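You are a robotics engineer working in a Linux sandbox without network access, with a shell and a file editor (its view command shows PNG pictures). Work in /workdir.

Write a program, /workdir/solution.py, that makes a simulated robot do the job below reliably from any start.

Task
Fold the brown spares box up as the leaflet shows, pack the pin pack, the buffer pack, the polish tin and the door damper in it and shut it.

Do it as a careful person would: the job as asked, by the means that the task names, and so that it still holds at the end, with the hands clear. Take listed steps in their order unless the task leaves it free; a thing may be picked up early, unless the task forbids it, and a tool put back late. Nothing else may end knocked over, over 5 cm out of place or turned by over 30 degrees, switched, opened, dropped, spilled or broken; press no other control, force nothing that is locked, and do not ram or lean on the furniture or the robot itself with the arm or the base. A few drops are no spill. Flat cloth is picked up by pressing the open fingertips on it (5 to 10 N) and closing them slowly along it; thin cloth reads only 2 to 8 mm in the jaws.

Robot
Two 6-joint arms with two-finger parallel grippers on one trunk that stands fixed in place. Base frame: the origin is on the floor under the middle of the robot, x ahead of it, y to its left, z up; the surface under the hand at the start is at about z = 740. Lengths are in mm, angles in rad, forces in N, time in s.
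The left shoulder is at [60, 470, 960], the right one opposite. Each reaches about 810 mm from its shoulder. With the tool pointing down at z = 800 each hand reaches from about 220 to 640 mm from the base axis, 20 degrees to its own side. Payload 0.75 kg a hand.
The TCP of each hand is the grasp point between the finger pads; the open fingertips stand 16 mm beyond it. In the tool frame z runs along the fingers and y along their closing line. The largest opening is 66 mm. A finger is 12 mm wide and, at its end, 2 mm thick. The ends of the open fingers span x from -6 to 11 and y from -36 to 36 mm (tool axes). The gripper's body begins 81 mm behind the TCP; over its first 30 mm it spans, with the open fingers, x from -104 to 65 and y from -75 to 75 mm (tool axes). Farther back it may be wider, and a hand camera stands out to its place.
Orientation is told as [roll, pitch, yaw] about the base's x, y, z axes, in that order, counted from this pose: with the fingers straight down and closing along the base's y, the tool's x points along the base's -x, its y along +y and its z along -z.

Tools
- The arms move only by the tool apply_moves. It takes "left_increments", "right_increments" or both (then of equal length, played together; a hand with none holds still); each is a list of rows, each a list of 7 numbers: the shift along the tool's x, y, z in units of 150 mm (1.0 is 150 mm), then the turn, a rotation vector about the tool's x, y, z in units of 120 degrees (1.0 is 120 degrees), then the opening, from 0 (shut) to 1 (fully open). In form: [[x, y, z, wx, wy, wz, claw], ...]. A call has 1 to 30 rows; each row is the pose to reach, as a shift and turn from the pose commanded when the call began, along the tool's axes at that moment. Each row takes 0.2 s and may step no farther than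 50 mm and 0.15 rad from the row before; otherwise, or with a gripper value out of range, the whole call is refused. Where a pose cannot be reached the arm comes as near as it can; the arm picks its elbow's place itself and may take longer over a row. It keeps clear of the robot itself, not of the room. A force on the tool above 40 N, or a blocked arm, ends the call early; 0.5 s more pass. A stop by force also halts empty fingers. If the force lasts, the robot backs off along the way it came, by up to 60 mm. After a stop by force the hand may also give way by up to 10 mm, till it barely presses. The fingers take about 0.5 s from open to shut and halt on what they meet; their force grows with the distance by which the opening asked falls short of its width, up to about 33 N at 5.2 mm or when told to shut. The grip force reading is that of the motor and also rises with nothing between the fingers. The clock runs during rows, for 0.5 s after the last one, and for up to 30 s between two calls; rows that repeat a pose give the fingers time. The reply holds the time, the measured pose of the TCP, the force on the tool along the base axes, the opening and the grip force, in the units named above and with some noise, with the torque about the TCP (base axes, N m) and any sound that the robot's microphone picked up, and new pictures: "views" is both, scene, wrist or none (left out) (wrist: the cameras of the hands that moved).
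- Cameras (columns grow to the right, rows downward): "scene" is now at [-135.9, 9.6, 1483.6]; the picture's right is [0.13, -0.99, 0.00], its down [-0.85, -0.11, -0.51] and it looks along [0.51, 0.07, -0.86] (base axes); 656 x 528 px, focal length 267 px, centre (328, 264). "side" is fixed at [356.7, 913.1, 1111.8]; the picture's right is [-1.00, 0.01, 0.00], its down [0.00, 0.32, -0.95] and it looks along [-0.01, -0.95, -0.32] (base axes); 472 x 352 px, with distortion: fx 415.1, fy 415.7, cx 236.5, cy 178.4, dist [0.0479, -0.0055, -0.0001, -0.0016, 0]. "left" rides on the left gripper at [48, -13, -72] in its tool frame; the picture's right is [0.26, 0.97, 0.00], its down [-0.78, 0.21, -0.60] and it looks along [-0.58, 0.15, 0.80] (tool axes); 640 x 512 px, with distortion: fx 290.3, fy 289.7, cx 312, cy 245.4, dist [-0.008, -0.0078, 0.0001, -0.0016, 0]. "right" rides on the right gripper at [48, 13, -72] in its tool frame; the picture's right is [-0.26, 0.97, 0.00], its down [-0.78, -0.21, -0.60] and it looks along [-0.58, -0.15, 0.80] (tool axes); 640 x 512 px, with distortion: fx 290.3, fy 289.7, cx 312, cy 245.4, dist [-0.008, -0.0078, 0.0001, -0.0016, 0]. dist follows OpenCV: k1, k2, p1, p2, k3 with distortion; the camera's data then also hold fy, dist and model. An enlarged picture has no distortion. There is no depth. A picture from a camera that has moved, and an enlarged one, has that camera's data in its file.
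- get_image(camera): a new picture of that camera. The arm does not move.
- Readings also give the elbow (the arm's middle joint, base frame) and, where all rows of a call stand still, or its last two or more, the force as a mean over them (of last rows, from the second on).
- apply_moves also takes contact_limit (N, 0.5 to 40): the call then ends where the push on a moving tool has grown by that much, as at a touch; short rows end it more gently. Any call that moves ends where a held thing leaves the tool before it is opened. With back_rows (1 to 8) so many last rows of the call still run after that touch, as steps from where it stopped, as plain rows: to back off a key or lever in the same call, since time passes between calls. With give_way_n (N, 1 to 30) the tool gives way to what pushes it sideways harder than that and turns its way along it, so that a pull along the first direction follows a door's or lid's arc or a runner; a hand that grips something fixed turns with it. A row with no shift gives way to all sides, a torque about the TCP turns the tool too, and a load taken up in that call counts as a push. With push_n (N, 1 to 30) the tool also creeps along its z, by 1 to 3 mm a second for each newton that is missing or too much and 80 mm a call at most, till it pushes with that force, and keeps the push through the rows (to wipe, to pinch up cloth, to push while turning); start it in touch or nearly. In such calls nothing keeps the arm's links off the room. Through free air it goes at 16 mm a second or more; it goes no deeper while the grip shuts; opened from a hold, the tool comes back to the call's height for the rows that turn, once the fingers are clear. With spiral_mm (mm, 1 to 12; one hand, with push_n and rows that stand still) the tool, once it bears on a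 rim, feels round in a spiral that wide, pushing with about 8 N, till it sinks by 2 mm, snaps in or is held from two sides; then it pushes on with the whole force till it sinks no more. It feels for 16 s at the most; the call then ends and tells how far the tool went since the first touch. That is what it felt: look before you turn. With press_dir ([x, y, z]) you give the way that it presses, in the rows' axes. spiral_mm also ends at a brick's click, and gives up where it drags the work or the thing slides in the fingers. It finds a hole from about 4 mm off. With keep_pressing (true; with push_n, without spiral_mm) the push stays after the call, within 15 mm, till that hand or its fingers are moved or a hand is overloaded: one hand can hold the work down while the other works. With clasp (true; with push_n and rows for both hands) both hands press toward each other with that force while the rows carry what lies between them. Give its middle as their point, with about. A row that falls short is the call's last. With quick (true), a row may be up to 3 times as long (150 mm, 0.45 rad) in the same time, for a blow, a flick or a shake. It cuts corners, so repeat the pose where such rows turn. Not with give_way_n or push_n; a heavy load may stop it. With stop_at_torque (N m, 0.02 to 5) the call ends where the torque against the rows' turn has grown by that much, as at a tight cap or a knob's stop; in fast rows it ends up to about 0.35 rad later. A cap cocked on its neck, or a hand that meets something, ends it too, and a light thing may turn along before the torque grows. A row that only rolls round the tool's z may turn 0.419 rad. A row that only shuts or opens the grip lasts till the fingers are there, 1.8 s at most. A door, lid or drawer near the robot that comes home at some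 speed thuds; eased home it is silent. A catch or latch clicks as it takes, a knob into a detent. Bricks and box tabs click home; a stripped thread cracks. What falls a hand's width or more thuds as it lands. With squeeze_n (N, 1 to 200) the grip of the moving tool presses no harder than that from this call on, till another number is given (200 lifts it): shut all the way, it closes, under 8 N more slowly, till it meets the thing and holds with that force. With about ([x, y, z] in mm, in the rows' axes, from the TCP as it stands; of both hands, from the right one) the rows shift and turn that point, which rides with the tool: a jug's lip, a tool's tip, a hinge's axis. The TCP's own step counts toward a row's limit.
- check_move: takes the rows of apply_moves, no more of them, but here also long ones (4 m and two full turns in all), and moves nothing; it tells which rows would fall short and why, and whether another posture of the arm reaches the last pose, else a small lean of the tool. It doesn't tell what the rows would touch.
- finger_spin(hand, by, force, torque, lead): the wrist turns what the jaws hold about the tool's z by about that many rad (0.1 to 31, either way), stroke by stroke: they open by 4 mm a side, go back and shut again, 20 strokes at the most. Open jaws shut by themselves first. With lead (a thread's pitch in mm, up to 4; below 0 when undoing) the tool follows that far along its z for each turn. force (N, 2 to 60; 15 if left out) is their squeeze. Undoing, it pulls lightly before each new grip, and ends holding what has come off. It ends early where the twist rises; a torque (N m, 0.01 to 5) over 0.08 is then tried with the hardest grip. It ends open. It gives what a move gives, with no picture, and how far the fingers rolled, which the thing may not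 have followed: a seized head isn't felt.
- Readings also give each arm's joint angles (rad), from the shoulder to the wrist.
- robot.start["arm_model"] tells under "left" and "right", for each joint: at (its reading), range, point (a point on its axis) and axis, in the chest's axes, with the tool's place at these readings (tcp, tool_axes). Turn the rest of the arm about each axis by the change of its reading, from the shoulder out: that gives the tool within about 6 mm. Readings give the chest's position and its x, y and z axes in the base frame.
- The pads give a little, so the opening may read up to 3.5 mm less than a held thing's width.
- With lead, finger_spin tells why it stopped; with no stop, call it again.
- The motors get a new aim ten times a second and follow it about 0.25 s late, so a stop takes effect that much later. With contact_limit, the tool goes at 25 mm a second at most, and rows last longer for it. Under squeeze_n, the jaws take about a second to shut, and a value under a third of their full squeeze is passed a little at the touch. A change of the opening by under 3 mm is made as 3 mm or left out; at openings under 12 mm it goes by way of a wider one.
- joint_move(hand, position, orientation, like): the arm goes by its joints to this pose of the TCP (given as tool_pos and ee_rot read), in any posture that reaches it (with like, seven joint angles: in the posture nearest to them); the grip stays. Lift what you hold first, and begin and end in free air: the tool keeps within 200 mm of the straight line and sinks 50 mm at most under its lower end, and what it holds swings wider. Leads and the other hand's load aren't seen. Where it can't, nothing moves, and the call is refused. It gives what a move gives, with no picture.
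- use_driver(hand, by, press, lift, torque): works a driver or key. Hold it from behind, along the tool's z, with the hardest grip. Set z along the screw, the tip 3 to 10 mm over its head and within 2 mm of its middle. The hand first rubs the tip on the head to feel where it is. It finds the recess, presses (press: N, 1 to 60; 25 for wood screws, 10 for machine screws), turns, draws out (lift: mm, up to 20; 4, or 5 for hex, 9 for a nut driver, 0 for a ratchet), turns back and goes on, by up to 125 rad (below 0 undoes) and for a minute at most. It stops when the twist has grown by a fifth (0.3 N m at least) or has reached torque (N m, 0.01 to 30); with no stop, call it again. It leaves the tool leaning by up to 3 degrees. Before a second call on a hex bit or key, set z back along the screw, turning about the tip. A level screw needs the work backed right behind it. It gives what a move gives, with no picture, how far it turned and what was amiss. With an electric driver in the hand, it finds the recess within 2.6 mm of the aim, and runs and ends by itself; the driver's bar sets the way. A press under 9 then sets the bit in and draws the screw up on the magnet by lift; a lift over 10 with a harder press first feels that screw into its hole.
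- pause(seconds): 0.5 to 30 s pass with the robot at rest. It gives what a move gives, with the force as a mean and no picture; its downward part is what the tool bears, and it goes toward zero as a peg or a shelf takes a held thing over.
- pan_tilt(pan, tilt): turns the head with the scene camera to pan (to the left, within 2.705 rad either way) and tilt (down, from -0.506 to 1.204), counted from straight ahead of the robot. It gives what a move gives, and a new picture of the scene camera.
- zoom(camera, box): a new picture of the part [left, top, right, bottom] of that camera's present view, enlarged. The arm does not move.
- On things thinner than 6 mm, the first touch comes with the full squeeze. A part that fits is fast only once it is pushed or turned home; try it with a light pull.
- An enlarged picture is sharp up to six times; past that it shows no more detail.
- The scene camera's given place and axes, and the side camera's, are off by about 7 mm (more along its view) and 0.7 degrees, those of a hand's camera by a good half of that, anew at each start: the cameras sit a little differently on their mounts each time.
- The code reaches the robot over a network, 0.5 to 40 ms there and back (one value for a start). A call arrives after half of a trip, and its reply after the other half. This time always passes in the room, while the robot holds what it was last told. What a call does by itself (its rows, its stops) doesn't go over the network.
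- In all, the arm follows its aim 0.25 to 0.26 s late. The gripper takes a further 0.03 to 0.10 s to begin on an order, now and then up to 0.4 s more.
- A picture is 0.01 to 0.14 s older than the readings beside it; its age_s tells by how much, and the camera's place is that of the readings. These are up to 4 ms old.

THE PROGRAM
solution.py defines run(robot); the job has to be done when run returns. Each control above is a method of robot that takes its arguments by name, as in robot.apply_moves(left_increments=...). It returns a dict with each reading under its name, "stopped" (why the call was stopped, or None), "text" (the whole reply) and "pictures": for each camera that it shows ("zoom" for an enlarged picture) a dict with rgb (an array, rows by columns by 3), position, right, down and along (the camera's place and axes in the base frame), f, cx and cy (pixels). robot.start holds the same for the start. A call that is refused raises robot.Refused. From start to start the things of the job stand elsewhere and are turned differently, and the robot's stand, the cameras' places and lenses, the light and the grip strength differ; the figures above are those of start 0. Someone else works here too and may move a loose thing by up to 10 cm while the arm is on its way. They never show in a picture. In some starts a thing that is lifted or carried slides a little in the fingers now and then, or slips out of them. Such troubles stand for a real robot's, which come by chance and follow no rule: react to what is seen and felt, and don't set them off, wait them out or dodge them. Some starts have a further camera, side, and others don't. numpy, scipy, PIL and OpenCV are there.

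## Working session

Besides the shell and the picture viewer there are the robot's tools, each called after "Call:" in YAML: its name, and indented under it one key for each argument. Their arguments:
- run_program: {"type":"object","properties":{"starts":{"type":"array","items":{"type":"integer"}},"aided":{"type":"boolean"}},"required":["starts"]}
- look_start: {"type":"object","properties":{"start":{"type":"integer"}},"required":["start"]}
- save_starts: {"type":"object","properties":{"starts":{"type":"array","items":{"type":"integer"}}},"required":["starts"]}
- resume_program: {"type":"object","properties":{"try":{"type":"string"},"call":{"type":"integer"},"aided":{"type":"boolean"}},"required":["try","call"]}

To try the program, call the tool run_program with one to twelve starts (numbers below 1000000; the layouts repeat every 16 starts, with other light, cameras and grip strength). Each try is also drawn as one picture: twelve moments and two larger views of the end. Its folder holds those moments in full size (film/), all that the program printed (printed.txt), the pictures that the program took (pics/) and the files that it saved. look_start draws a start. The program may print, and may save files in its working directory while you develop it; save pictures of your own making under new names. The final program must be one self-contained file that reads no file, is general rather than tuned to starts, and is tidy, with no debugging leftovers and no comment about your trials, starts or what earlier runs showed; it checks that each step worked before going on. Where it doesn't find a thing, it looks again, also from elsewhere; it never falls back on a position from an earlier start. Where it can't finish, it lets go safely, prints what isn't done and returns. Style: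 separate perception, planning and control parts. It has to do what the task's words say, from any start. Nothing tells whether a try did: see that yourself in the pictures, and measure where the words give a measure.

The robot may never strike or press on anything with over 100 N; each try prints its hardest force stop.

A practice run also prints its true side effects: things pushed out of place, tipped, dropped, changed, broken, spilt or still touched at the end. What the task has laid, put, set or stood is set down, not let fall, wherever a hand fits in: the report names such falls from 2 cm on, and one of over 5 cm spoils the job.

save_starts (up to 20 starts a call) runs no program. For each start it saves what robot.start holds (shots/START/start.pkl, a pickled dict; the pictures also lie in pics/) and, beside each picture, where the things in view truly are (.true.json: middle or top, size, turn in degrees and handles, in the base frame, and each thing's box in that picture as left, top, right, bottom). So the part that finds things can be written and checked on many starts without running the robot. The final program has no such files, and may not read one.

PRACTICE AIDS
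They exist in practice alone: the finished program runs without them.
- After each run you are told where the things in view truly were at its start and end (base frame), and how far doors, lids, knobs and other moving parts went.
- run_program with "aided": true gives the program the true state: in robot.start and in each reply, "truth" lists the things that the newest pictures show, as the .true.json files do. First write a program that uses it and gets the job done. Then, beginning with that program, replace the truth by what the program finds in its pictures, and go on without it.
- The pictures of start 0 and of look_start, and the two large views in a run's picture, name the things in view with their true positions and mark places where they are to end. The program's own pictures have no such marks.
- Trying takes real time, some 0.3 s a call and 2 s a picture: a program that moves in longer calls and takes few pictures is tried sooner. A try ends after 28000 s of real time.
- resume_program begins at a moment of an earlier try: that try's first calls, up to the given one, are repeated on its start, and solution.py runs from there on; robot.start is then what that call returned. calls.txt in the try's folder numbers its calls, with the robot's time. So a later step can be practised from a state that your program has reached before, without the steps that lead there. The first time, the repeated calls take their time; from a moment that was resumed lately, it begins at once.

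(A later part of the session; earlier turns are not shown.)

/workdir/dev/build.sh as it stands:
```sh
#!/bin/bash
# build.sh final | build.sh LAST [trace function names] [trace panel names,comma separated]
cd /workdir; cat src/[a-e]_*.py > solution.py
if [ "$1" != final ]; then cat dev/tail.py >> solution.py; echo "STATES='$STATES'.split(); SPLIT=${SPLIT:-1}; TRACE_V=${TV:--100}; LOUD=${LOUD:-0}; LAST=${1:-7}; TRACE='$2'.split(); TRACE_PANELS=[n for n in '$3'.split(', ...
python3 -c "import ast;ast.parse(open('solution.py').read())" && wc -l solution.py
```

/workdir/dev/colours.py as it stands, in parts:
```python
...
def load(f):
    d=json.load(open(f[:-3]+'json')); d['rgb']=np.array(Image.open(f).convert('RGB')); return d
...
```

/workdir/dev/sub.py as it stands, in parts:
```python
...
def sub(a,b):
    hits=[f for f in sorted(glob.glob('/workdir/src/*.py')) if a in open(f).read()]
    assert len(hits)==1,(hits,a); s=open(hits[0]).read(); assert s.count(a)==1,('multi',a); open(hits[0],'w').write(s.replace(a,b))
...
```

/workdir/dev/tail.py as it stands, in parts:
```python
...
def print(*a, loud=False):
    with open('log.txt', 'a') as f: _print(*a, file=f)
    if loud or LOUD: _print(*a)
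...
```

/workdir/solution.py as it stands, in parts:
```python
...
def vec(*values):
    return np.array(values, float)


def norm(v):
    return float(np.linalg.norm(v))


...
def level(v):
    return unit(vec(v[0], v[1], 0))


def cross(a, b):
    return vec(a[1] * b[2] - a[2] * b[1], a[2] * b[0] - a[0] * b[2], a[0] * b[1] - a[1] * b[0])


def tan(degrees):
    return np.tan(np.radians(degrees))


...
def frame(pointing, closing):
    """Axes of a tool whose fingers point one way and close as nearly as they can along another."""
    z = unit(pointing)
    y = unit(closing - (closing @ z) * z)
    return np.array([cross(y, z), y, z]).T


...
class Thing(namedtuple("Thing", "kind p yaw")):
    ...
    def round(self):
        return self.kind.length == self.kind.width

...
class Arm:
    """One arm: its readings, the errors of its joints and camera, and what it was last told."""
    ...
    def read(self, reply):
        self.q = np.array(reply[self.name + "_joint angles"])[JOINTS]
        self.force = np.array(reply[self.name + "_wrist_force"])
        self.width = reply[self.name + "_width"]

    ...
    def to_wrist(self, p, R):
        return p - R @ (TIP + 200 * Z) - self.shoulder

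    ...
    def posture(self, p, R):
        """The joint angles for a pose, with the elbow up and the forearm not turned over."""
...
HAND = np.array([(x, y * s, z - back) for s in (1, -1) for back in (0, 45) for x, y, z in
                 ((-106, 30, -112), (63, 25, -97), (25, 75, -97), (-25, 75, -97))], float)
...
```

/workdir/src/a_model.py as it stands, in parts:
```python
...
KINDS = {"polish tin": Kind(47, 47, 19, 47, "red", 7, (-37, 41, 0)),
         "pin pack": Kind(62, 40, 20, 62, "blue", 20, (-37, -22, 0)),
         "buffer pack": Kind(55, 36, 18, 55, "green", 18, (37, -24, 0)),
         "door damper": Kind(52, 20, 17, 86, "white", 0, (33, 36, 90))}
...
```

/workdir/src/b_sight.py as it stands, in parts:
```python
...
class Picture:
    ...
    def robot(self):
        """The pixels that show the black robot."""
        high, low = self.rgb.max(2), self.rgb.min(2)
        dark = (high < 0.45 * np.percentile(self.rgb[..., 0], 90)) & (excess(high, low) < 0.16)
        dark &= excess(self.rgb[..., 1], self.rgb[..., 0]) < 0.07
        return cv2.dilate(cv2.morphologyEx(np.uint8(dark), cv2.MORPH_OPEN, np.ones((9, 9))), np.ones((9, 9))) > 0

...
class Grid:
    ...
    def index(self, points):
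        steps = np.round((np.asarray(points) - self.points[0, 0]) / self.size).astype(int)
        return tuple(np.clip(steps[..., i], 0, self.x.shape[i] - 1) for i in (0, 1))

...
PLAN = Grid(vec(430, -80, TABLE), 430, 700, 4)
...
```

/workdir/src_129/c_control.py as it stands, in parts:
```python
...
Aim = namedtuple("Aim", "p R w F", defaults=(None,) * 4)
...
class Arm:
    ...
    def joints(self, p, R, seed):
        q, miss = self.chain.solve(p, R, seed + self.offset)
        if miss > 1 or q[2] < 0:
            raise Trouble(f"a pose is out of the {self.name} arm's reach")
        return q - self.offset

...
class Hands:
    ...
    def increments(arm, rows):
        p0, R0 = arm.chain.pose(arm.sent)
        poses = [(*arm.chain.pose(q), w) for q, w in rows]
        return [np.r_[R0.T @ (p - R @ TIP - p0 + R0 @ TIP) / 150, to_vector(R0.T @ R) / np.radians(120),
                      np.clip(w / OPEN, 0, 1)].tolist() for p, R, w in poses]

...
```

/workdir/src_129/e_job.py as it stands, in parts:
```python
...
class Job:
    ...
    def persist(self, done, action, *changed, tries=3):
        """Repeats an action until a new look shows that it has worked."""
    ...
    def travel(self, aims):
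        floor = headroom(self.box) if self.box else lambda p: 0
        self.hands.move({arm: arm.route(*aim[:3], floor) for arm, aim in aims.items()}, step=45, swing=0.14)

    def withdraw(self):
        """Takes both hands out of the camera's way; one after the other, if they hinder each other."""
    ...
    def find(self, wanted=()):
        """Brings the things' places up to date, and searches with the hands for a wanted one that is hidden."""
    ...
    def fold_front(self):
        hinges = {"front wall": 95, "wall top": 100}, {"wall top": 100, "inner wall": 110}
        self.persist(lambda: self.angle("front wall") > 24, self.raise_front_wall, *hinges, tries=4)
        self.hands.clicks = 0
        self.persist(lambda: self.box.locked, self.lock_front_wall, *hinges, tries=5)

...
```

```bash
cd /workdir && cut -c1-170 runs/133_start293/log.txt
```

```text
STEP 3 roll the front wall in call 335 t 646
   #340 see (426,-66,181) err(3,1,1) FW 51 top 52 IW 64 ns 93 nfe 82 nbe 93 fs 94 ffe 83 fbe 92
   mark 341
  >352 straddle_f  52 56 62 | 90 90 88 -99 l(-1 -108 46) F(1 -1 1) r(-1 51 6) F(2 2 18) w54 c0 1 0 T0
  >354 straddle_f  88 56 62 | 90 90 90 -99 l(0 -67 60) F(4 -6 1) r(-1 51 6) F(2 2 18) w51 c0 1 0 T0
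  >356 roll_inner  82 56 62 | 90 90 89 -99 l(2 -68 43) F(4 -7 1) r(0 51 7) F(1 1 18) w46 c0 1 0 T0
  >358 roll_inner  83 63 69 | 90 90 89 -99 l(1 -68 30) F(4 -8 2) r(-1 51 7) F(1 1 18) w38 c0 1 0 T0
  >360 roll_inner  86 66 79 | 90 90 89 -99 l(2 -67 17) F(6 -7 2) r(-1 51 7) F(1 1 18) w38 c0 1 0 T0
  >362 roll_inner  87 66 82 | 90 90 89 -99 l(0 -68 16) F(4 -8 -2) r(-1 51 7) F(1 2 19) w35 c0 1 0 T0
  >364 roll_inner  88 73 84 | 90 90 90 -99 l(-1 -71 11) F(-6 7 0) r(-1 51 7) F(0 1 17) w28 c0 1 0 T0
  >366 roll_inner  89 78 87 | 90 90 90 -99 l(-2 -74 9) F(-5 7 -1) r(-1 51 7) F(1 1 17) w23 c0 1 0 T0
  >368 pinch_inne  90 70 108 | 90 90 90 -99 l(-2 -79 8) F(-1 1 -2) r(-1 51 7) F(0 3 18) w10 c0 0 0 T0
  >370 ease_tabs_  90 71 109 | 90 90 90 -99 l(-2 -80 8) F(5 -9 3) r(-1 51 7) F(1 1 17) w8 c0 0 0 T0
  >372 ease_tabs_ bear 90 74 106 | 90 90 90 -99 l(-2 -79 8) F(-11 13 14) r(-1 51 7) F(0 1 17) w9 c0 0 0 T0
  >374 ease_tabs_ bear 90 76 105 | 90 90 90 -99 l(-2 -80 8) F(-1 0 13) r(-1 51 7) F(0 1 16) w8 c0 0 0 T0
  >376 ease_tabs_  90 77 103 | 90 90 90 -99 l(-2 -80 7) F(1 -4 11) r(-1 51 7) F(0 1 17) w9 c0 0 0 T0
   #378 heard: click, click
  >378 ease_tabs_  90 80 100 | 90 90 90 -99 l(-2 -79 8) F(1 -2 10) r(-1 51 7) F(2 1 18) w9 c2 0 0 T0
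  >380 ease_tabs_ bear 90 80 100 | 90 90 90 -99 l(-2 -79 6) F(-5 5 11) r(-1 51 7) F(1 1 17) w9 c2 0 0 T0
  >382 ease_tabs_ bear 90 80 100 | 90 90 90 -99 l(-1 -80 1) F(4 -3 13) r(-1 51 7) F(0 2 18) w9 c2 0 0 T0
  >384 roll_front rela 90 80 100 | 90 90 90 -99 l(-1 -80 3) F(7 -8 0) r(-1 51 7) F(2 5 22) w9 c2 0 0 T1
  >386 roll_front  90 80 99 | 90 90 90 -99 l(-3 -78 7) F(-3 5 0) r(-1 51 7) F(0 2 19) w66 c2 0 0 T0
  >388 roll_front  90 80 99 | 90 90 90 -99 l(-1 -80 17) F(-6 7 -1) r(-1 51 7) F(1 2 18) w66 c2 0 0 T0
  >392 seat_tabs  90 80 99 | 90 90 90 -99 l(2 -76 62) F(-1 1 1) r(-1 51 7) F(1 1 18) w0 c2 0 0 T0
  >398 seat_tabs touc 90 84 96 | 90 90 90 -99 l(1 -77 53) F(2 -2 10) r(-1 51 6) F(0 0 17) w0 c2 0 0 T0
  >400 seat_tabs bear 90 84 95 | 90 90 90 -99 l(0 -77 53) F(-5 5 20) r(-1 51 6) F(-1 0 17) w0 c2 0 0 T0
  >402 seat_tabs bear 90 84 95 | 90 90 90 -99 l(0 -77 54) F(4 -5 9) r(-1 51 6) F(0 2 18) w0 c2 0 0 T0
  >404 seat_tabs bear 90 84 95 | 90 90 90 -99 l(1 -77 53) F(4 -5 18) r(-1 51 6) F(-1 0 16) w0 c2 0 0 T0
  >406 seat_tabs bear 90 85 94 | 90 90 90 -99 l(0 -78 53) F(-4 5 19) r(-1 51 6) F(0 1 17) w0 c2 0 0 T0
   #411 see (429,-64,181) err(3,1,1) nbe 93 fbe 92
   truth nbe 91 fbe 91 | pol(-134,-191,9) pin(-141,-277,10) buf(-6,-276,9) doo(-169,-94,8)
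END call 416 t 732 nbe 91 fbe 91 | pol(-134,-191,9) pin(-141,-277,10) buf(-6,-276,9) doo(-169,-94,8)
```

```bash
cd /workdir && PYTHONPATH=dev python3 - <<'E'
from sub import *
sub("self.persist(lambda: self.box.locked, self.lock_front_wall, *hinges, tries=5)","self.persist(lambda: self.box.locked, self.lock_front_wall, *hinges, tries=10)")
E
sed -n 1,92p src/d_plan.py; sed -n 145,288p src/d_plan.py
```

```text
# ---------------------------------------------------------------- planning

# How far above a thing's underside the fingertips take it.
GRIP_HEIGHT = 7.5
# The robot's own plate, and the outermost points of a hand in its axes, counted from the fingertips.
PLATE_EDGE, PLATE_TOP = 178, 845
HAND = np.array([(x, y * s, z - back) for s in (1, -1) for back in (0, 45) for x, y, z in
                 ((-106, 30, -112), (63, 25, -97), (25, 75, -97), (-25, 75, -97))], float)

# Where the base is to lie for a step: its y, its best, least and greatest x, how far the table must reach in
# towards the robot from its middle, and how far out a hand needs room beside which v.
Station = namedtuple("Station", "y best least most support room v")
STATIONS = {"far side": Station(-65, 350, 320, 378, 58, 187, 0),
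            "near side": Station(-65, 402, 393, 470, 162, 0, 0),
            "near ears": Station(-65, 398, 385, 470, 58, 0, 0),
            "far ears": Station(-65, 388, 330, 412, 58, 190, 0),
            "walls": Station(-65, 390, 330, 425, 58, 0, 0),
            "left packs": Station(40, 365, 335, 385, 58, 0, 0),
            "right packs": Station(-65, 390, 335, 430, 58, 0, 0),
            "flap": Station(125, 385, 368, 400, 58, 0, 0),
            "far wing": Station(125, 385, 335, 400, 58, 174, 225),
            "near wing": Station(125, 385, 368, 460, 150, 0, 0),
            "lid": Station(45, 385, 340, 400, 58, 0, 0)}


def workable(arm, room, p, R, reach=REACH):
    """Whether the arm reaches a pose, with its hand clear of the robot's plate and of what stands on the table."""
    hull = p + HAND @ R.T
    if not arm.reaches(p, R, reach) or np.any((hull[:, 0] < PLATE_EDGE) & (hull[:, 2] < PLATE_TOP)):
        return False
    if room and room.to_standing[PLAN.index(hull - np.outer(hull[:, 2] - TABLE, X / 4))].min() < 6:
        return False
    q = arm.posture(p, R)
    return bool(np.all((q > arm.chain.limits[0] + 0.15) & (q < arm.chain.limits[1] - 0.06)))


def least_tilt(arm, points, axes, least=0):
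    """The least tilt at which the tool, turned as axes(tilt) tells, reaches all the points."""
    for tilt in range(least, 50):
        if all(arm.reaches(p, axes(tilt)) for p in points):
            return tilt
    raise Trouble(f"the {arm.name} hand does not reach the card")


def stance(arm, points, toward, least, across=None):
    """Axes for pressing on the points with fingers that point down and, as far as need be, in a direction."""
    outward = max((p - arm.shoulder for p in points), key=norm)
    for share, tilt in product((0, 0.2, 0.4, 0.7, 1), range(least, 46)):
        heading = level(toward * (1 - share) + level(outward) * share)
        R = frame(heading * tan(tilt) - Z, cross(Z, heading) if across is None else across)
        if all(arm.reaches(p, R) for p in points):
            return R
    raise Trouble(f"the {arm.name} hand does not reach the card")


def headroom(box):
    """For each place of the fingertips, the height at which the hand clears the box."""
    points = box.edges()[0]

    def floor(p):
        apart = np.linalg.norm(points[:, :2] - p[:2], axis=1)
        return np.max(points[:, 2] + np.interp(apart, (55, 130, 180), (22, -60, -300)))

    return floor


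def viewpoints(arm, target):
    """Poses from which a hand's camera sees the target at many turns and tilts of the wrist."""
    ahead = level(target - arm.shoulder)
    sight, camera = unit(vec(-0.5, 0.15 * arm.side, 0.85)), vec(48, -13 * arm.side, -72) - TIP
    for roll, tilt, lean, distance in ((-130, 35, 0, 240), (-90, 10, -15, 240), (-60, 30, 25, 300),
                                       (-20, -10, -20, 230), (20, -10, 20, 330), (60, 30, -25, 300),
                                       (90, 10, 15, 240), (130, 35, 0, 240)):
        R = turn(cross(ahead, Z), tilt) @ turn(ahead, lean) @ turn(Z, roll) @ frame(-Z, cross(Z, ahead))
        p = np.clip(target - R @ (sight * distance + camera), (270, -900, TABLE + 110), (430, 900, 1200))
        inward = level(vec(330, 235 * arm.side, 0) - p)
        for shift in range(0, 400, 10):
            if workable(arm, None, p + inward * shift, R, 575):
                yield p + inward * shift, R
                break


def lookouts(arm, room):
    """Poses from which a hand's camera searches its half of the table."""
    for y, roll in product((330, 130), (60, 150, -120)):
        p, R = vec(345, y * arm.side, TABLE + 200), turn(Z, roll * -arm.side) @ DOWN
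        if workable(arm, room, p, R):
            yield p, R


def gap(one, other):
    """The distance between two convex shapes on the table, below 0 where they overlap."""
    directions = np.array([polar(1, angle) for angle in range(0, 360, 5)]).T
    return np.max((one[:, :2] @ directions).min(0) - (other[:, :2] @ directions).max(0))


def tool_for(thing, pitch, roll=0):
    """Axes for holding a thing across its width."""
    return turn(Z, thing.yaw) @ turn(Y, pitch) @ turn(X, roll) @ DOWN


def grip_point(thing):
    return thing.p + Z * GRIP_HEIGHT


def askew(thing, other):
    return 0 if thing.round else abs(wrap(2 * (other.yaw - thing.yaw))) / 2


def crowding(thing, obstacles):
    """By how much these shapes are in the way of the open fingers that take a thing across its width."""
    fingers = thing._replace(kind=thing.kind._replace(length=0)).shape(22, thing.kind.width + 46)
    return sum(max(0, 4 - gap(fingers, shape)) for shape in obstacles)


def grasps(arm, room, thing, obstacles):
    """The ways to take a thing, the best first: its heading in the hand, the pitch and the roll."""
    def cost(option):
        held, pitch, roll = option
        awkward = abs(wrap(held.yaw - bearing(thing.p - arm.shoulder)))
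        return abs(pitch) + 2.5 * abs(roll) + 2 * askew(thing, held) + 3 * crowding(held, obstacles) + awkward / 60

    turned = [held for by in range(0, 360, 15) if askew(thing, held := thing._replace(yaw=thing.yaw + by)) < 31]
    for held, pitch, roll in sorted(product(turned, range(-36, 37, 6), [0] if thing.round else range(-30, 31, 6)),
                                    key=cost):
        if workable(arm, room, grip_point(thing), tool_for(held, pitch, roll), 592):
            yield held, pitch, roll


def plan_carry(arm, room, thing, obstacles, places, steepest):
    """The tool's axes for taking a thing and for setting it at one of the places, and that place; or None."""
    for held, pitch, roll in grasps(arm, room, thing, obstacles):
        if max(abs(pitch), 2 * abs(roll), 2 * askew(thing, held)) > steepest + 1:
            continue
        take = tool_for(held, pitch, roll)
        for place in places:
            turns = [place._replace(yaw=place.yaw + by) for by in (0, 180)]
            for laid in sorted(turns, key=lambda option: abs(wrap(option.yaw - held.yaw))):
                if all(workable(arm, room, grip_point(laid) + Z * up, tool_for(laid, pitch), 592) for up in (0, 75)):
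                    return take, tool_for(laid, pitch), laid
    return None


def places_aside(arm, room, thing, others, needed):
    """Free places on the table, away from the work, where this hand easily takes the thing again."""
    apart = np.hypot(PLAN.x - arm.shoulder[0], PLAN.y - arm.shoulder[1])
    crowd = np.minimum(PLAN.distance(PLAN.cover([other.footprint() for other in others])), 70)
    clear = PLAN.distance(needed) > max(45, thing.kind.span / 2 + 15)
    good = (clear & (room.to_rim > 45) & (room.to_standing > 90) & (crowd > 48)
            & (PLAN.x > 295) & (apart < 560) & ((PLAN.y > 215) if arm.side > 0 else (PLAN.y < -500)))
    cost = np.linalg.norm(PLAN.points - thing.p, axis=2) - 6 * crowd
    for p in PLAN.points[good][np.argsort(cost[good])][:200:40]:
        yield Thing(thing.kind, p, bearing(p - arm.shoulder))


def carry_way(arm, box, kind, goal, R, depth):
    """Aims that take what reaches so deep below the fingertips to above the goal, no higher than need be."""
    over_box, low = headroom(box), 34 + depth

    def floor(p):
        return max(over_box(p) - GRIP_HEIGHT + depth, TABLE + low)

    def raised(p):
        return vec(*p[:2], floor(p))

    lifted = copy(arm)
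    lifted.aim = arm.aim._replace(p=arm.within_reach(raised(arm.aim.p), arm.aim.R))
    lift = [Aim(p) for p in np.linspace(arm.aim.p, lifted.aim.p, 4)[1:]]
    u, v, _ = box.local(goal)
    if not (within_walls(box, goal) and box.local(arm.aim.p)[1] < -110):
        return lift + lifted.route(raised(goal), R, floor=floor)
    # Straight over the front wall and down behind it, so that it passes over nothing that is packed.
    behind = min(v, kind.length / 2 - 60)
    return [*lift, *lifted.route(raised(box.at(u, -135)), R, floor=floor), Aim(raised(box.at(u, behind))),
            Aim(box.at(u, min(v, behind + 15), low)), Aim(box.at(u, v, low))]


def closer_views(arm, room, near):
    """Poses from which a hand's camera sees what lies near a point from several sides."""
    for shift in (-70, 0, 70):
        point = near + Z * 100 + cross(Z, level(near - arm.shoulder)) * shift
        R = stance(arm, [point], level(near - arm.shoulder), 0)
        if workable(arm, room, point, R, 592):
            yield point, R


def plan_nudge(room, box, tumbled, obstacles):
    """A fingertip's way to free room and its push: from behind a thing that leans, else on its top."""
    kind, p, R = tumbled
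    to_card = PLAN.distance(PLAN.cover([box.corners(name) for name in PANELS if name != "base"]))
    free = np.minimum.reduce([room.to_rim, to_card, PLAN.distance(PLAN.cover(obstacles))]).clip(0, 40)
    leans = 0.3 < abs(R[2, 2]) < 0.88

    def behind(way):
        return p - way * (np.max((p - tumbled.body()) @ way) + 7)

    def merit(way):
        ahead = np.mean([free[PLAN.index(p + way * d)] for d in (15, 30, 45, 60)])
        if leans:
            return ahead + 4 * min(10, *to_card[PLAN.index(np.linspace(behind(way), p + way * 25, 9))])
        return ahead + 12 * abs(way @ R[:, 2])

    way = max((turn(Z, angle) @ X for angle in range(0, 360, 15)), key=merit)
    if leans:
        return behind(way), p + way * 25, 0
    height = np.min(vec(kind.length, kind.width, kind.height) / 2 / np.maximum(np.abs(R[2]), 0.01))
    top = p + Z * height + way * max(0, 9 - to_card[PLAN.index(p)])
    return top, top + way * 40, 7


def within_walls(box, p):
    u, v, _ = box.local(p)
    return box.locked and abs(u) < 96 and abs(v) < 78


def lies_inside(box, thing):
    """Whether a thing lies in the box, clear of where the wings and the flap come down."""
    u, v, _ = np.array([box.local(p) for p in thing.shape(thing.kind.length, thing.kind.width)]).T
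    return np.abs(u).max() < 84 and v.min() > -67 and v.max() < 78


def places_inside(box, thing, others):
    """The thing's own place in the box or, if another thing is in the way, the nearest free ones."""
    u0, v0, heading = thing.kind.place
    options = [(u0, v0, heading), *product(range(-42, 43, 14), range(-34, 43, 15), (0, 90))]
    places = [Thing(thing.kind, box.at(u, v, CARD), box.yaw + 90 + by)
              for u, v, by in sorted(options, key=lambda option: np.hypot(option[0] - u0, option[1] - v0))]
    return [place for place in places if lies_inside(box, place)
            and all(gap(place.footprint(), other.footprint()) > 2 for other in others)][:1]


class Section:
    """The upright plane across a hinge, in which d runs outward from the hinge and z up from the table."""
```

```bash
cd /workdir && sed -n 119,357p src/e_job.py; sed -n 625,662p src/e_job.py; sed -n '/^Kind/,$p' src/a_model.py
```

```text
    def survey(self):
        self.withdraw()
        for pan, tilt in ((0, 0.95), (0, 0.95), (0.25, 1.05), (-0.25, 1.05)):
            try:
                return self.take_bearings(pan, tilt)
            except Trouble as trouble:
                reason = str(trouble)
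                self.withdraw()
        raise Trouble(reason)

    def take_bearings(self, pan, tilt):
        """Uses the flat blank as a target that ties both arms and all cameras together."""
        sight = self.sight
        sight.turn_head(pan, tilt)
        before = sight.search(FLAT.placed(400, -60, 180))
        sight.register(before, before)
        views = []
        for arm in self.hands.both:
            for p, R in viewpoints(arm, before.at(0, 60)):
                self.travel({arm: Aim(p, R, OPEN)})
                self.hands.move({arm: [Aim()]}, rest=1)
                picture = sight.snapshot(arm)
                views.append((arm, arm.q, picture))
            sight.balance(arm.name, [picture for taker, _, picture in views if taker is arm])
            self.withdraw()
        sight.confirm(before)
        errors, blank = calibrate(views, before)
        sight.register(blank, before)
        for arm in self.hands.both:
            arm.errors = errors[arm.name]
            arm.rebase()
        self.box, self.room = blank, Room(sight.table(), blank)
        self.find(KINDS)

    def find(self, wanted=()):
        """Brings the things' places up to date, and searches with the hands for a wanted one that is hidden."""
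        seen = find_things(self.sight.table(), self.room)
        if any(name not in seen for name in wanted):
            seen |= find_things(self.sight.close_up(self.box, ["base"], 70), self.room)
        for arm in self.hands.both:
            if all(name in seen for name in wanted):
                break
            for p, R in lookouts(arm, self.room):
                seen = find_things(self.view_from(arm, p, R), self.room, least_white=1.2) | seen
                if all(name in seen for name in wanted):
                    break
            self.withdraw()
        self.things |= seen
        for name in wanted:
            if name not in self.things:
                raise Trouble(f"the {name} is not to be seen")
            if name not in seen:
                self.recover(name, self.things[name].p)

    def others(self, name):
        return [thing for other, thing in self.things.items() if other != name]

    def obstacles(self, name):
        """The shapes of the other things and of the walls."""
        walls = ("near side", "far side", "front wall", "inner wall") if self.box.locked else ()
        return [other.footprint() for other in self.others(name)] + [self.box.corners(wall) for wall in walls]

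    def hemmed_in(self, name):
        thing = self.things[name]
        turns = range(0, 180, 15) if thing.round else [thing.yaw]
        return min(crowding(thing._replace(yaw=yaw), self.obstacles(name)) for yaw in turns) > 12

    def packed(self, name):
        return self.box.locked and name not in self.fallen and lies_inside(self.box, self.things[name])

    def loose(self):
        """The things that are not in the box."""
        return {name: thing for name, thing in self.things.items() if not within_walls(self.box, thing.p)}

    # Moving the box and the things

    def bring(self, station):
        """Clears the way and brings the box to where the hands can do a step."""
        for _ in range(9):
            goal = station_goal(self.box, self.room, STATIONS[station])
            needed = needed_area(self.box, goal or self.box)
            if self.loose():
                self.find()
            in_the_way = [name for name, thing in self.loose().items()
                          if (needed & PLAN.cover([thing.footprint()])).any()]
            if not goal and not in_the_way:
                return self.box
            with suppress(Trouble):
                if in_the_way:
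                    self.set_aside(min(in_the_way, key=self.hemmed_in), needed)
                elif self.box.locked:
                    self.tow(goal)
                else:
                    self.drag(goal)
            self.look()
        raise Trouble("the box could not be brought within reach")

    def drag(self, goal):
        """Slides the blank under the fingertips of both hands."""
        box, force = self.box, 9
        stage, spots = plan_drag(self.hands.both, self.room, box, goal)
        starts = {arm: box.at(*spot, CARD / 2) for arm, (spot, _) in spots.items()}
        self.travel({arm: Aim(starts[arm] + Z * 70, R, 0) for arm, (_, R) in spots.items()})
        self.sight.confirm(box)
        self.hands.move({arm: [Aim(p + Z * 12)] for arm, p in starts.items()})
        self.touch_down(starts, force)
        count = int(max(norm(stage.at(*spot) - box.at(*spot)) for spot, _ in spots.values()) / 8) + 2
        paths = {}
        for arm, (spot, _) in spots.items():
            way = [between(box, stage, share).at(*spot) - box.at(*spot) for share in np.linspace(0, 1, count)]
            paths[arm] = [Aim(arm.aim.p + shift, F=force * (0.55 * unit(step + 1e-6 * X) - Z))
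                          for shift, step in zip(way, np.gradient(way, axis=0))]
        self.hands.move(paths, step=10, rest=2)

    def tow(self, goal):
        """Slides the box by its front wall."""
        hands, arm, box = self.hands, self.left, self.box

        def axes(end, tilt):
            return frame(-Z - end.U * tan(tilt), -end.V)

        tilt = max(least_tilt(arm, [end.at(0, -78.2, z) for z in (32, 90)], lambda tilt: axes(end, tilt))
                   for end in (box, goal))
        self.travel({arm: Aim(box.at(0, -78.2, 90), axes(box, tilt), 30)})
        self.sight.confirm(box)
        hands.settle(arm, within=2)
        hands.move({arm: [Aim(box.at(0, -78.2, 34))]})
        hands.settle(arm, within=2)
        if not 4 < hands.grip(arm, FULL_GRIP) < 14:
            raise Trouble("the fingers missed the front wall")
        hands.move({arm: [Aim(goal.at(0, -78.2, 34), axes(goal, tilt))]}, step=14)
        hands.move({arm: [Aim(w=44)]}, rest=2)

    def set_aside(self, name, needed):
        thing, others = self.things[name], self.others(name)
        for arm in self.hands.both:
            plan = plan_carry(arm, self.room, thing, self.obstacles(name),
                              list(places_aside(arm, self.room, thing, others, needed)), 60)
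            if plan:
                return self.carry(arm, name, *plan)
        raise Trouble(f"the {name} is out of reach")

    def carry(self, arm, name, take, lay, place):
        """Takes a thing that lies flat and sets it down at a place."""
        hands, thing, others = self.hands, self.things[name], self.others(name)
        opening = min(OPEN, thing.kind.width + 24)
        picture = self.view_from(arm, arm.within_reach(thing.p + Z * 80, take), take, opening)
        seen = (find_again(picture, self.room, thing, others)
                or find_again(self.sight.zoom([thing.p]), self.room, thing, others))
        if not seen:
            self.withdraw()
            self.find([name])
            if norm(self.things[name].p - thing.p) < 10:
                self.recover(name, thing.p)
            raise Trouble(f"the {name} has moved")
        take = turn(Z, seen.yaw - thing.yaw) @ take
        depth = Z * (GRIP_HEIGHT + max(0, abs(take[2, 1]) * opening / 2 - 4))
        try:
            self.take_hold(arm, name, seen.p + depth + Z * CARD * within_walls(self.box, seen.p), take)
            self.convey(arm, thing.kind, place.p + depth, lay, depth[2])
        except Trouble:
            self.fallen.add(name)
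            self.recover(name, arm.pose()[0])
            raise
        hands.move({arm: [Aim(w=min(OPEN, arm.width + 10))]}, rest=3)
        self.things[name] = place
        self.fallen.discard(name)
        hands.rise(arm, height=TABLE + 85)

    def take_hold(self, arm, name, point, R):
        hands = self.hands
        hands.move({arm: [Aim(point + Z * 25, R)]})
        self.arrive(arm)
        hands.move({arm: [Aim(point)]}, step=10)
        self.arrive(arm)
        if abs(hands.grip(arm, LIGHT_GRIP) - KINDS[name].width) > 9:
            raise Trouble(f"the fingers missed the {name}")

    def arrive(self, arm):
        if arm.pose()[0][2] > arm.aim.p[2] + 8:
            raise Trouble("something is in the way of the fingers")
        self.hands.settle(arm, within=1.5)

    def convey(self, arm, kind, goal, R, depth):
        """Carries what reaches so deep below the fingertips and rests it at the goal, or else wherever it is."""
        hands = self.hands
        try:
            hands.move({arm: carry_way(arm, self.box, kind, goal, R, depth)}, step=40, swing=0.14)
            hands.move({arm: [Aim(goal + Z * 8)]}, step=12)
            hands.settle(arm, within=1.5)
            hands.move({arm: [Aim(goal - Z * 1.5)]}, step=4, rest=1)
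        except Trouble as trouble:
            if not isinstance(trouble, Slip):
                hands.move({arm: [Aim(vec(*arm.aim.p[:2], TABLE + depth))]}, step=8, contact_limit=12)
            raise

    def recover(self, name, near):
        """Finds a thing that has fallen near a point, and nudges it until it lies flat with room for the fingers."""
        for _ in range(6):
            self.look()
            self.find()
            tumbled = self.inspect(name, near)
            self.things[name] = tumbled.seen_from_above()
            if tumbled.flat and not self.hemmed_in(name):
                return
            near = tumbled.p
            with suppress(Trouble):
                near = self.nudge(name, tumbled)
        raise Trouble(f"the {name} cannot be laid flat")

    def inspect(self, name, near):
        """How a thing lies, from the head and from several sides."""
        sight, kind, others = self.sight, KINDS[name], self.others(name)
        for reach in (80, 80, 400):
            guess, score = best_match(sight.table(), self.room, kind, near, (reach, reach), others)
            spot = vec(*(guess.p if score > 0.45 else near)[:2], TABLE + 25)
            arm = self.left if spot[1] > -60 else self.right
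            pictures = [sight.zoom([spot - 70, spot + 70]),
                        *(self.view_from(arm, p, R) for p, R in closer_views(arm, self.room, spot))]
            self.withdraw()
            tumbled = (fit_flat(pictures, self.room, kind, spot, others)
                       or fit_tumbled(pictures, self.box, kind, spot, others))
            if tumbled:
                return tumbled
        raise Trouble(f"the {name} is not to be seen")

    def nudge(self, name, tumbled):
        """Moves a thing along with a fingertip, so that it lies down if it stands or leans; tells where to."""
        hands, arm = self.hands, self.left if tumbled.p[1] > -60 else self.right
        start, end, force = plan_nudge(self.room, self.box, tumbled, self.obstacles(name))
        ahead, way = level(start - arm.shoulder), level(end - start)
        R = stance(arm, [start, end, start + Z * 70], ahead, 0, way * np.copysign(1, way @ cross(Z, ahead)))
        self.travel({arm: Aim(arm.within_reach(vec(*start[:2], TABLE + 115), R), R, 0)})
        hands.move({arm: [Aim(start + Z * 2 * force)]})
        self.arrive(arm)
        if force:
            self.touch_down({arm: start}, force)
        hands.move({arm: [Aim(vec(*end[:2], arm.aim.p[2]), F=force * (way / 2 - Z))]}, step=5, rest=1)
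        return end
    def pack(self):
        self.find(KINDS)
        reason, troubles = "it did not work", Counter()
        for _ in range(4 * len(KINDS)):
            waiting = [name for name in KINDS if not self.packed(name)]
            if not waiting:
                return
            chosen = min(waiting, key=lambda name: (troubles[name] // 3, self.turn_of(name)))
            try:
                self.pack_one(chosen)
            except Trouble as trouble:
                reason = str(trouble)
                troubles[chosen] += 1
            self.look()
            self.find(KINDS)
        raise Trouble(reason)

    def turn_of(self, name):
        """First what lies amiss in the box, then what the right hand has to take; the back row before the front."""
        return name in self.loose(), self.hemmed_in(name), self.left_takes(name), -KINDS[name].place[1]

    def left_takes(self, name):
        thing = self.things[name]
        return thing.p[1] > -20 or next(grasps(self.right, self.room, thing, []), None) is None

    def pack_one(self, name):
        arm = self.left if self.left_takes(name) else self.right
        box = self.bring(arm.name + " packs")
        thing = self.things[name]
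        plan = plan_carry(arm, self.room, thing, self.obstacles(name), places_inside(box, thing, self.others(name)),
                          24 if arm.side > 0 else 48)
        if plan:
            self.carry(arm, name, *plan)
        else:
            self.set_aside(name, needed_area(box, box))

    # The lid

Kind = namedtuple("Kind", "length width height span colour band place")
KINDS = {"polish tin": Kind(47, 47, 19, 47, "red", 7, (-37, 41, 0)),
         "pin pack": Kind(62, 40, 20, 62, "blue", 20, (-37, -22, 0)),
         "buffer pack": Kind(55, 36, 18, 55, "green", 18, (37, -24, 0)),
         "door damper": Kind(52, 20, 17, 86, "white", 0, (33, 36, 90))}


class Thing(namedtuple("Thing", "kind p yaw")):
    """One of the things to be packed, with the point under its middle and the heading of its long side."""

    @property
    def round(self):
        return self.kind.length == self.kind.width

    def shape(self, length, width):
        if self.round:
            corners = [polar(0.5, angle) for angle in range(0, 360, 20)]
        else:
            corners = [(0.5, 0.5), (-0.5, 0.5), (-0.5, -0.5), (0.5, -0.5)]
        return self.p + np.multiply(corners, (length, width)) @ turn(Z, self.yaw)[:, :2].T

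    def footprint(self):
        return self.shape(self.kind.span, self.kind.width)

    def body(self, margin=0.0):
        base = self.shape(self.kind.length + margin, self.kind.width + margin)
        return np.vstack([base, base + Z * self.kind.height])


class Tumbled(namedtuple("Tumbled", "kind p R")):
    """A thing that may lie anyhow, with its middle and the axes of its length, width and height."""

    def body(self):
        return self.p + (Thing(self.kind, -Z * self.kind.height / 2, 0).body()) @ self.R.T

    @property
    def flat(self):
        return self.body()[:, 2].max() < TABLE + self.kind.height + 12

    def seen_from_above(self):
        return Thing(self.kind, vec(*self.p[:2], TABLE), bearing(self.R[:, 0]))
```

```bash
cd /workdir && cat dev/reachmap.py; diff <(cat src_127_draw/d_plan.py) src/d_plan.py; diff src_127_draw/e_job.py src/e_job.py; python3 - <<'E'
import pickle,glob,numpy as np
s=pickle.load(open(sorted(glob.glob('shots/*/start.pkl'))[0],'rb'))
np.set_printoptions(precision=3,suppress=True)
print(np.array(s['arm_model']['right']['range']))
E
```

```text
exec(open('/workdir/dev/reach261.py').read().split("if __name__=='__main__':\n    job")[0])
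job,zs=setup('runs/121_start261',261); room=job.room; K=KINDS['door damper']
box=FLAT.placed(369,37,179).folded(LOCKED).folded({'back wall':30,'lid':12,'near back ear':90,'far back ear':90})
def can(t): return any(next(grasps(a,room,t,[]),None) for a in job.hands.both if norm(t.p-a.shoulder)<800)
ys=range(330,-160,-60); print('    ',*['%7d'%y for y in ys])
for x in (720,690,660,630,600):
    row=[]
    for y in ys:
        if room.to_standing[PLAN.index(vec(x,y,0))]<15: row.append('      #'); continue
        ts=[Thing(K,vec(x,y,TABLE),yaw) for yaw in (0,45,90,135)]; n=sum(map(can,ts)); d=plan_draw(job.hands.both,room,box,ts[2],[]) if n<4 else 0
        row.append('%7s'%('%d%s'%(n,'' if n==4 else ' no' if not d else ' %s%d'%(d[0].name[0],np.degrees(np.arccos(-d[3][2,2]))+.5))))
    print(x,*row,flush=True)
11d10
< HAND_FACES = ConvexHull([ZERO, *HAND]).equations
40,44d38
< def brushes(p, R, points):
<     """Whether a hand with shut fingers comes too near to any of the points."""
<     return np.any(np.max((points - p) @ R @ HAND_FACES[:, :3].T + HAND_FACES[:, 3], axis=1) < 10)
< 
< 
269,287d262
< 
< 
< def plan_draw(arms, room, box, thing, others):
<     """The hand, its way and its axes for drawing a thing to within reach; lengthwise, so that it does not roll."""
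<     bodies = [other.body() for other in others]
<     free = np.minimum(PLAN.distance(footprint(box)), room.to_standing + 10)
<     points = np.vstack([box.edges()[0], *bodies])
<     for length, tilt, by, arm in product((60, 30), range(15, 58, 3), (0, 20, -20, 40, -40, 60, -60), arms):
<         inward = level(arm.shoulder - thing.p)
<         top = thing.p + Z * (thing.kind.height + 4) - inward * 12
<         way, R = turn(Z, by) @ inward * length, frame(-inward * tan(tilt) - Z, cross(inward, Z))
<         drawn = thing._replace(p=thing.p + way).footprint()
<         if askew(thing, thing._replace(yaw=bearing(way))) > 35 or free[PLAN.index(drawn)].min() < 12:
<             continue
<         if (all(gap(drawn, body) > 8 for body in bodies)
<                 and all(workable(arm, room, p, R, 592) and not brushes(p, R, points)
<                         for p in (top + Z * 70, top, top + way))):
<             return arm, top, top + way, R
<     return None
259,262c259
<         plan = plan_draw(self.hands.both, self.room, self.box, thing, others)
<         if not plan:
<             raise Trouble(f"the {name} is out of reach")
<         return self.slide(*plan, 7)
---
>         raise Trouble(f"the {name} is out of reach")
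350c347
<         arm = self.left if tumbled.p[1] > -60 else self.right
---
>         hands, arm = self.hands, self.left if tumbled.p[1] > -60 else self.right
354,359d350
<         self.slide(arm, start, end, R, force)
<         return end
< 
<     def slide(self, arm, start, end, R, force):
<         """Moves the shut fingertips along a level way, while they press down with this force."""
<         hands = self.hands
365c356,357
<         hands.move({arm: [Aim(vec(*end[:2], arm.aim.p[2]), F=force * (level(end - start) / 2 - Z))]}, step=5, rest=1)
---
>         hands.move({arm: [Aim(vec(*end[:2], arm.aim.p[2]), F=force * (way / 2 - Z))]}, step=5, rest=1)
>         return end
497c489
<         self.persist(lambda: self.box.locked, self.lock_front_wall, *hinges, tries=5)
---
>         self.persist(lambda: self.box.locked, self.lock_front_wall, *hinges, tries=10)
[[-3.054  3.054]
 [-1.815  1.222]
 [ 0.     0.   ]
 [ 0.035  3.107]
 [-3.054  3.054]
 [-1.833  2.199]
 [-3.054  3.054]]
```

```bash
cd /workdir && cat dev/reach261.py | head -40; cat > /tmp/mr.py <<'E'
import pickle,glob,numpy as np
exec(open('/workdir/solution.py').read().split('# ================= debug tail')[0])
s=pickle.load(open(sorted(glob.glob('/workdir/shots/*/start.pkl'))[0],'rb'))
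a=Arm(s,'right')
np.set_printoptions(precision=3,suppress=True)
for f in ['293_574.3','261_750.5','277_618.9','294_584.3']:
    d=pickle.load(open('/workdir/state/%s.pkl'%f,'rb')); print(f,[np.round(x[0][:6],3) for x in d['arms']])
out=level(vec(609,406,0))
for tilt in range(30,70,4):
    R=frame(out*tan(tilt)-Z,cross(out,Z)*-1)
    res=[]
    for lim in (1.222-0.06,1.222-0.035,1.222):
        best=0
        for r in range(660,780,1):
            p=a.shoulder+out*r; p[2]=747.5
            if norm(a.to_wrist(p,R))>600: break
            q=a.posture(p,R)
            if q[1]<=lim: best=r; st=norm(a.to_wrist(p,R))
        res.append((best,int(st)))
    print(tilt,res,'hull low',(7.5+(HAND@R.T)[:,2]).min().round(),(R[:,0]).round(2))
E
python3 /tmp/mr.py
```

```text
exec(open('/workdir/dev/colours.py').read().split("if __name__")[0])
import pickle
def setup(r,s):
    zs=sorted(glob.glob(r+'/pics/*_zoom.png')); b=truth(s)['brown spares box']; blank=FLAT.placed(*b['centre'][:2],b['yaw'])
    P=Picture(load(zs[0])); seen=align(P,search_box(P,FLAT.placed(400,-60,180),range(0,360,4)),ON_TABLE,(12,8,5,4,3))[0]
    place=camera_place(Picture(load(zs[1])),blank,seen,(25,16,10,6,4,3,3)); room=Room(Picture(load(zs[0]),place),blank)
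    class Rb: Refused=KeyError
    rb=Rb(); rb.start=pickle.load(open(f'/workdir/shots/{s%16}/start.pkl','rb')); job=Job(rb); job.room=room; job.box=blank; job.sight.place=place
    return job,zs
if __name__=='__main__':
    job,zs=setup('runs/121_start261',261); room=job.room
    print('depth',[(y,int(room.depth(y))) for y in range(200,-400,-40)], truth(261).get('leaflet'))
    things=find_things(Picture(load(zs[-1]),job.sight.place),room); print({n:(np.int32(t.p[:2]),t.yaw) for n,t in things.items()})
    t=things['door damper']
    for arm in job.hands.both:
        print(arm.name,arm.shoulder,'dist',norm(t.p-arm.shoulder))
        for rm,nm in ((room,'room'),(None,'no room')):
            g=[(int(wrap(h.yaw-t.yaw)),p,r) for h,p,r in grasps(arm,rm,t,[])]; print('  ',nm,len(g),g[:12])
293_574.3 [array([-0.018,  0.001, -0.002,  0.032,  0.026, -0.029]), array([ 0.025,  0.003, -0.002, -0.047, -0.02 ,  0.001])]
261_750.5 [array([-0.02 , -0.002,  0.004,  0.033,  0.025, -0.018]), array([ 0.026,  0.003, -0.002, -0.046, -0.019, -0.006])]
277_618.9 [array([-0.019, -0.   , -0.   ,  0.033,  0.025, -0.017]), array([ 0.023,  0.005, -0.002, -0.047, -0.02 , -0.005])]
294_584.3 [array([-0.044, -0.009, -0.   ,  0.117,  0.022,  0.002]), array([ 0.026,  0.006, -0.002, -0.071, -0.02 , -0.004])]
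30 [(691, 585), (695, 589), (699, 593)] hull low 60.0 [-0.72 -0.48 -0.5 ]
34 [(701, 582), (705, 586), (710, 591)] hull low 53.0 [-0.69 -0.46 -0.56]
38 [(710, 580), (715, 585), (720, 590)] hull low 45.0 [-0.66 -0.44 -0.62]
42 [(718, 577), (723, 582), (728, 587)] hull low 37.0 [-0.62 -0.41 -0.67]
46 [(725, 574), (729, 578), (735, 584)] hull low 30.0 [-0.58 -0.39 -0.72]
50 [(729, 569), (735, 575), (741, 581)] hull low 22.0 [-0.53 -0.36 -0.77]
54 [(732, 564), (738, 570), (745, 577)] hull low 14.0 [-0.49 -0.33 -0.81]
58 [(733, 559), (740, 566), (747, 573)] hull low 5.0 [-0.44 -0.29 -0.85]
62 [(732, 553), (739, 559), (748, 568)] hull low -3.0 [-0.39 -0.26 -0.88]
66 [(729, 546), (736, 553), (746, 563)] hull low -11.0 [-0.34 -0.23 -0.91]
```

```bash
cd /workdir && cat dev/hook_261.py; echo ---; cat dev/hook_draw.py; for r in 124 125 126 127 128; do echo == $r; cut -c1-200 runs/${r}_start261/log.txt | head -24; done; sed -n '/^def find_again/,/^def /p' src/b_sight.py
```

```text
job.hands.adrift = True
for a in job.hands.both: a.sent = a.q; a.claw = min(OPEN, a.width); a.rebase()
job.box = job.box.placed(369, 37, 179); job.look({"back wall": 60, "lid": 40})
---
exec(open('/workdir/dev/hook_261.py').read(), globals(), locals())
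def experiment(job):
    job.find(KINDS); H = job.hands; n = 'door damper'; thing = job.things[n]; others = job.others(n)
    def tr():
        job.sight.zoom([thing.p - 50, thing.p + 50]); t = SPY.truth[n]; return t['centre'], t['yaw'], t.get('tilt')
    print('head', thing.p, thing.yaw, 'truth', *tr())
    arm, top, end, R = plan_draw(H.both, job.room, job.box, thing, others); way = end - top
    print('plan', top, end, np.degrees(np.arccos(-R[2, 2])))
    job.travel({arm: Aim(arm.within_reach(vec(*top[:2], TABLE + 115), R), R, 0)})
    H.move({arm: [Aim(top + Z * 14, R, 0)]}); job.arrive(arm); print('above', arm.pose()[0], arm.force, arm.q[1]); job.sight.from_hand(arm); print(*tr())
    H.move({arm: [Aim(top + Z * 4)]}, step=2, rest=2); print('near', arm.pose()[0], arm.force, *tr())
    H.move({arm: [Aim(top)]}, step=2, rest=2); print('near', arm.pose()[0], arm.force, *tr())
    H.move({arm: [Aim(F=-3 * Z)]}, step=2, rest=2); print('down3', arm.pose()[0], arm.force, *tr()); job.sight.from_hand(arm)
    H.move({arm: [Aim(F=-6 * Z)]}, step=2, rest=2); print('down6', arm.pose()[0], arm.force, *tr()); job.sight.from_hand(arm)
    for k in range(6):
        H.move({arm: [Aim(arm.aim.p + way / 6, F=6 * (level(way) * 0.3 - Z))]}, step=4, rest=1); print('drag', arm.aim.p, arm.pose()[0], arm.force, *tr()); job.sight.from_hand(arm)
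    job.withdraw(); print(*tr())
experiment(job)
== 124
   #422 see (366,40,180) BW 29 li 13 nbe 93 fbe 91
STEP 5 pack the things call 422 t 781
   #437 slid left [657.9  61.3 757. ] [608.4  95.2 757. ] tilt 45 tip [601.4  98.1 745.6] F [ 6.9 -4.5 -1.2]
   #448 slid left [659.1  62.9 757. ] [609.4  96.6 757. ] tilt 45 tip [602.4 100.6 745.3] F [ 6.9 -4.8 -1.5]
   #460 slid left [656.4  64.2 757. ] [606.8  97.9 757. ] tilt 45 tip [602.2 101.3 744.8] F [ 8.1 -5.5  0.2]
   #473 slid left [660.7  60.9 757. ] [611.1  94.7 757. ] tilt 48 tip [607.7 100.7 745.8] F [ 5.4 -3.2 -0.8]
   #484 slid left [665.7  58.9 757. ] [616.1  92.6 757. ] tilt 51 tip [608.4  93.7 745.5] F [ 4.7 -5.1 -1.2]
   #496 slid left [666.7  58.9 757. ] [617.   92.6 757. ] tilt 54 tip [617.9  91.6 746.8] F [ 9.  -6.   2.7]
   #502 TROUBLE the door damper is out of reach @ set_aside:1617
   #506 TROUBLE the door damper is out of reach @ set_aside:1617
   #510 TROUBLE the door damper is out of reach @ set_aside:1617
   #514 carry l pin pack (562,220)->(403,62) tilt 0 roll 0
   #540 carry l buffer pack (426,217)->(330,63) tilt 0 roll 0
   #563 TROUBLE the door damper is out of reach @ set_aside:1617
   #567 TROUBLE the door damper is out of reach @ set_aside:1617
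   #571 TROUBLE the door damper is out of reach @ set_aside:1617
   #575 TROUBLE the door damper is out of reach @ set_aside:1617
   #579 TROUBLE the door damper is out of reach @ set_aside:1617
FAILED 5 the door damper is out of reach
== 125
   #422 see (366,40,180) err(-2,3,1) BW 29 li 13 nbe 93 fbe 91
head [654.  50. 740.] 71 truth [657.0, 35.0, 748.0] -108.0 0
plan [657.9  61.3 757. ] [608.4  95.2 757. ] 45.00000000000001
hand 60 0 [655.  49. 740.] 71 1.05 tip [623.6  84.6 799.8]
hand 40 25 [656.  48. 740.] 71 1.04 tip [633.9  76.7 813.5]
hand 20 25 [655.  49. 740.] 71 1.07 tip [644.5  69.3 792.7]
above [653.9  49.4 770.3] [-6.1  6.2  1.9] 1.136
[657.0, 35.0, 748.0] -108.0 0
down [657.4  49.6 761. ] [-3.5  2.5  9.5] 1.162 1.174467395438395
[658.0, 30.0, 748.0] -107.0 0
drag [635.7  64.  744.8] [ 8.8 -5.8 -0.5] [652.0, 34.0, 750.0] -110.0 90
drag [619.1  75.9 744.8] [ 6.9 -6.7 -1.2] [652.0, 34.0, 750.0] -110.0 90
drag [602.4  88.8 745.1] [ 6.5 -5.8 -1.6] [652.0, 34.0, 750.0] -110.0 90
[652.0, 34.0, 750.0] -110.0 90
END call 453 t 808 FW 90 top 84 IW 95 li 12 | pol(-38,45,12) pin(-200,-174,9) buf(-64,-172,8) doo(-285,6,10 T90)
== 126
   #422 see (366,40,180) BW 29 li 13 nbe 93 fbe 91
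STEP 5 pack the things call 422 t 781
   #431 slid left [654.  50. 757.] [638.7 108.  757. ] tilt 48 tip [634.7 102.2 745.5] F [ 1.5 -5.5  2.7]
   #445 left hand out of reach, approached as far as the arm can: row 3 (row 3: the arm can't take that pose from this posture; short by 8.0 mm and 0.017 rad)
   #445 TROUBLE a hand fell short of its aim @ slide:1727 _crease:2296
   #452 TROUBLE the door damper is out of reach @ set_aside:1623
   #456 TROUBLE the door damper is out of reach @ set_aside:1623
   #460 carry l pin pack (562,220)->(403,62) tilt 0 roll 0
   #481 carry l buffer pack (426,217)->(329,64) tilt 0 roll 0
   #502 TROUBLE the door damper is out of reach @ set_aside:1623
   #506 TROUBLE the door damper is out of reach @ set_aside:1623
   #510 TROUBLE the door damper is out of reach @ set_aside:1623
   #514 TROUBLE the door damper is out of reach @ set_aside:1623
   #518 TROUBLE the door damper is out of reach @ set_aside:1623
   #522 TROUBLE the door damper is out of reach @ set_aside:1623
   #526 TROUBLE the door damper is out of reach @ set_aside:1623
   #530 TROUBLE the door damper is out of reach @ set_aside:1623
   #534 TROUBLE the door damper is out of reach @ set_aside:1623
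   #538 TROUBLE the door damper is out of reach @ set_aside:1623
FAILED 5 the door damper is out of reach
== 127
   #422 see (366,40,180) err(-2,3,1) BW 29 li 13 nbe 93 fbe 91
head [654.  50. 740.] 71 truth [657.0, 35.0, 748.0] -108.0 0
plan [654.  50. 757.] [638.7 108.  757. ] 48.00000000000001
above [653.4  49.5 769.1] [-5.3  3.6  2.3] 1.114
[657.0, 35.0, 748.0] -108.0 0
near [654.3  50.8 760.7] [-7.5  5.3  2.8] [658.0, 34.0, 748.0] -108.0 0
near [654.   51.2 758. ] [-8.   4.8  3.6] [660.0, 33.0, 748.0] -109.0 0
down3 [650.5  51.1 747.2] [-3.6  2.4  0.3] [663.0, 32.0, 748.0] -109.0 0
down6 [649.4  50.6 745.3] [ 0.7 -0.3  5.9] [663.0, 32.0, 748.0] -109.0 0
drag [651.5  59.7 759. ] [647.   61.4 746. ] [ 6.8 -6.8 -1.8] [663.0, 32.0, 748.0] -109.0 0
drag [648.9  69.3 759. ] [644.9  71.4 745.4] [ 4.6 -4.7 -1.1] [663.0, 32.0, 748.0] -109.0 0
drag [646.4  79.  759. ] [642.   82.5 745.2] [ 6.  -5.1 -1.7] [663.0, 32.0, 748.0] -109.0 0
drag [643.8  88.7 759. ] [639.8  91.6 746.2] [ 7.1 -5.1 -2.2] [663.0, 32.0, 748.0] -109.0 0
drag [641.3  98.4 759. ] [635.9 102.3 744.9] [ 6.1 -4.  -2. ] [663.0, 32.0, 748.0] -109.0 0
drag [638.7 108.  759. ] [633.4 112.  745.1] [ 4.7 -2.8 -2.3] [663.0, 32.0, 748.0] -109.0 0
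[663.0, 32.0, 748.0] -109.0 0
END call 464 t 814 FW 90 top 84 IW 95 li 12 | pol(-38,45,12) pin(-200,-174,9) buf(-64,-172,8) doo(-296,8,8)
== 128
   #422 see (366,40,180) err(-2,3,1) BW 29 li 13 nbe 93 fbe 91
head [654.  50. 740.] 71 truth [657.0, 35.0, 748.0] -108.0 0
def find_again(picture, room, thing, others):
    """The exact pose of a thing that lies about where it is expected, or None."""
    seen, score = best_match(picture, room, thing.kind, thing.p, (60, 60), others)
    twist = 0 if thing.round else wrap(2 * (seen.yaw - thing.yaw)) / 2
    if score > 0.9 and norm(seen.p - thing.p) < 14 and abs(twist) < 14:
        return seen._replace(yaw=thing.yaw + twist)


def fit_flat(pictures, room, kind, near, others):
```

```bash
cd /workdir && cat > dev/hook_limit.py <<'E'
exec(open('/workdir/dev/hook_261.py').read(), globals(), locals())
def experiment(job):
    job.find(KINDS); H = job.hands; n = 'door damper'; thing = job.things[n]; arm = job.left
    out = level(thing.p - arm.shoulder); R = frame(out * tan(52) - Z, cross(Z, out))
    print('head', thing.p, thing.yaw, R[:, 0], 'standing', job.room.to_standing[PLAN.index(thing.p + out * 14)])
    p = thing.p + Z * 80
    job.travel({arm: Aim(p, R, 0)})
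    for more in (6, 10, 13, 16, 19, 22, 25):
        q = arm.joints(thing.p + Z * 24 + out * more, R, arm.q)
        r = job.robot.check_move(left_increments=H.increments(arm, [(q, 0)]))
        print(more, '%.3f' % q[1], r['text'][:200].replace('\n', ' / '))
    job.withdraw()
experiment(job)
E
STATES="261_750.5" HOOK="$(cat dev/hook_limit.py)" dev/build.sh 4
```

```text
2323 solution.py
```

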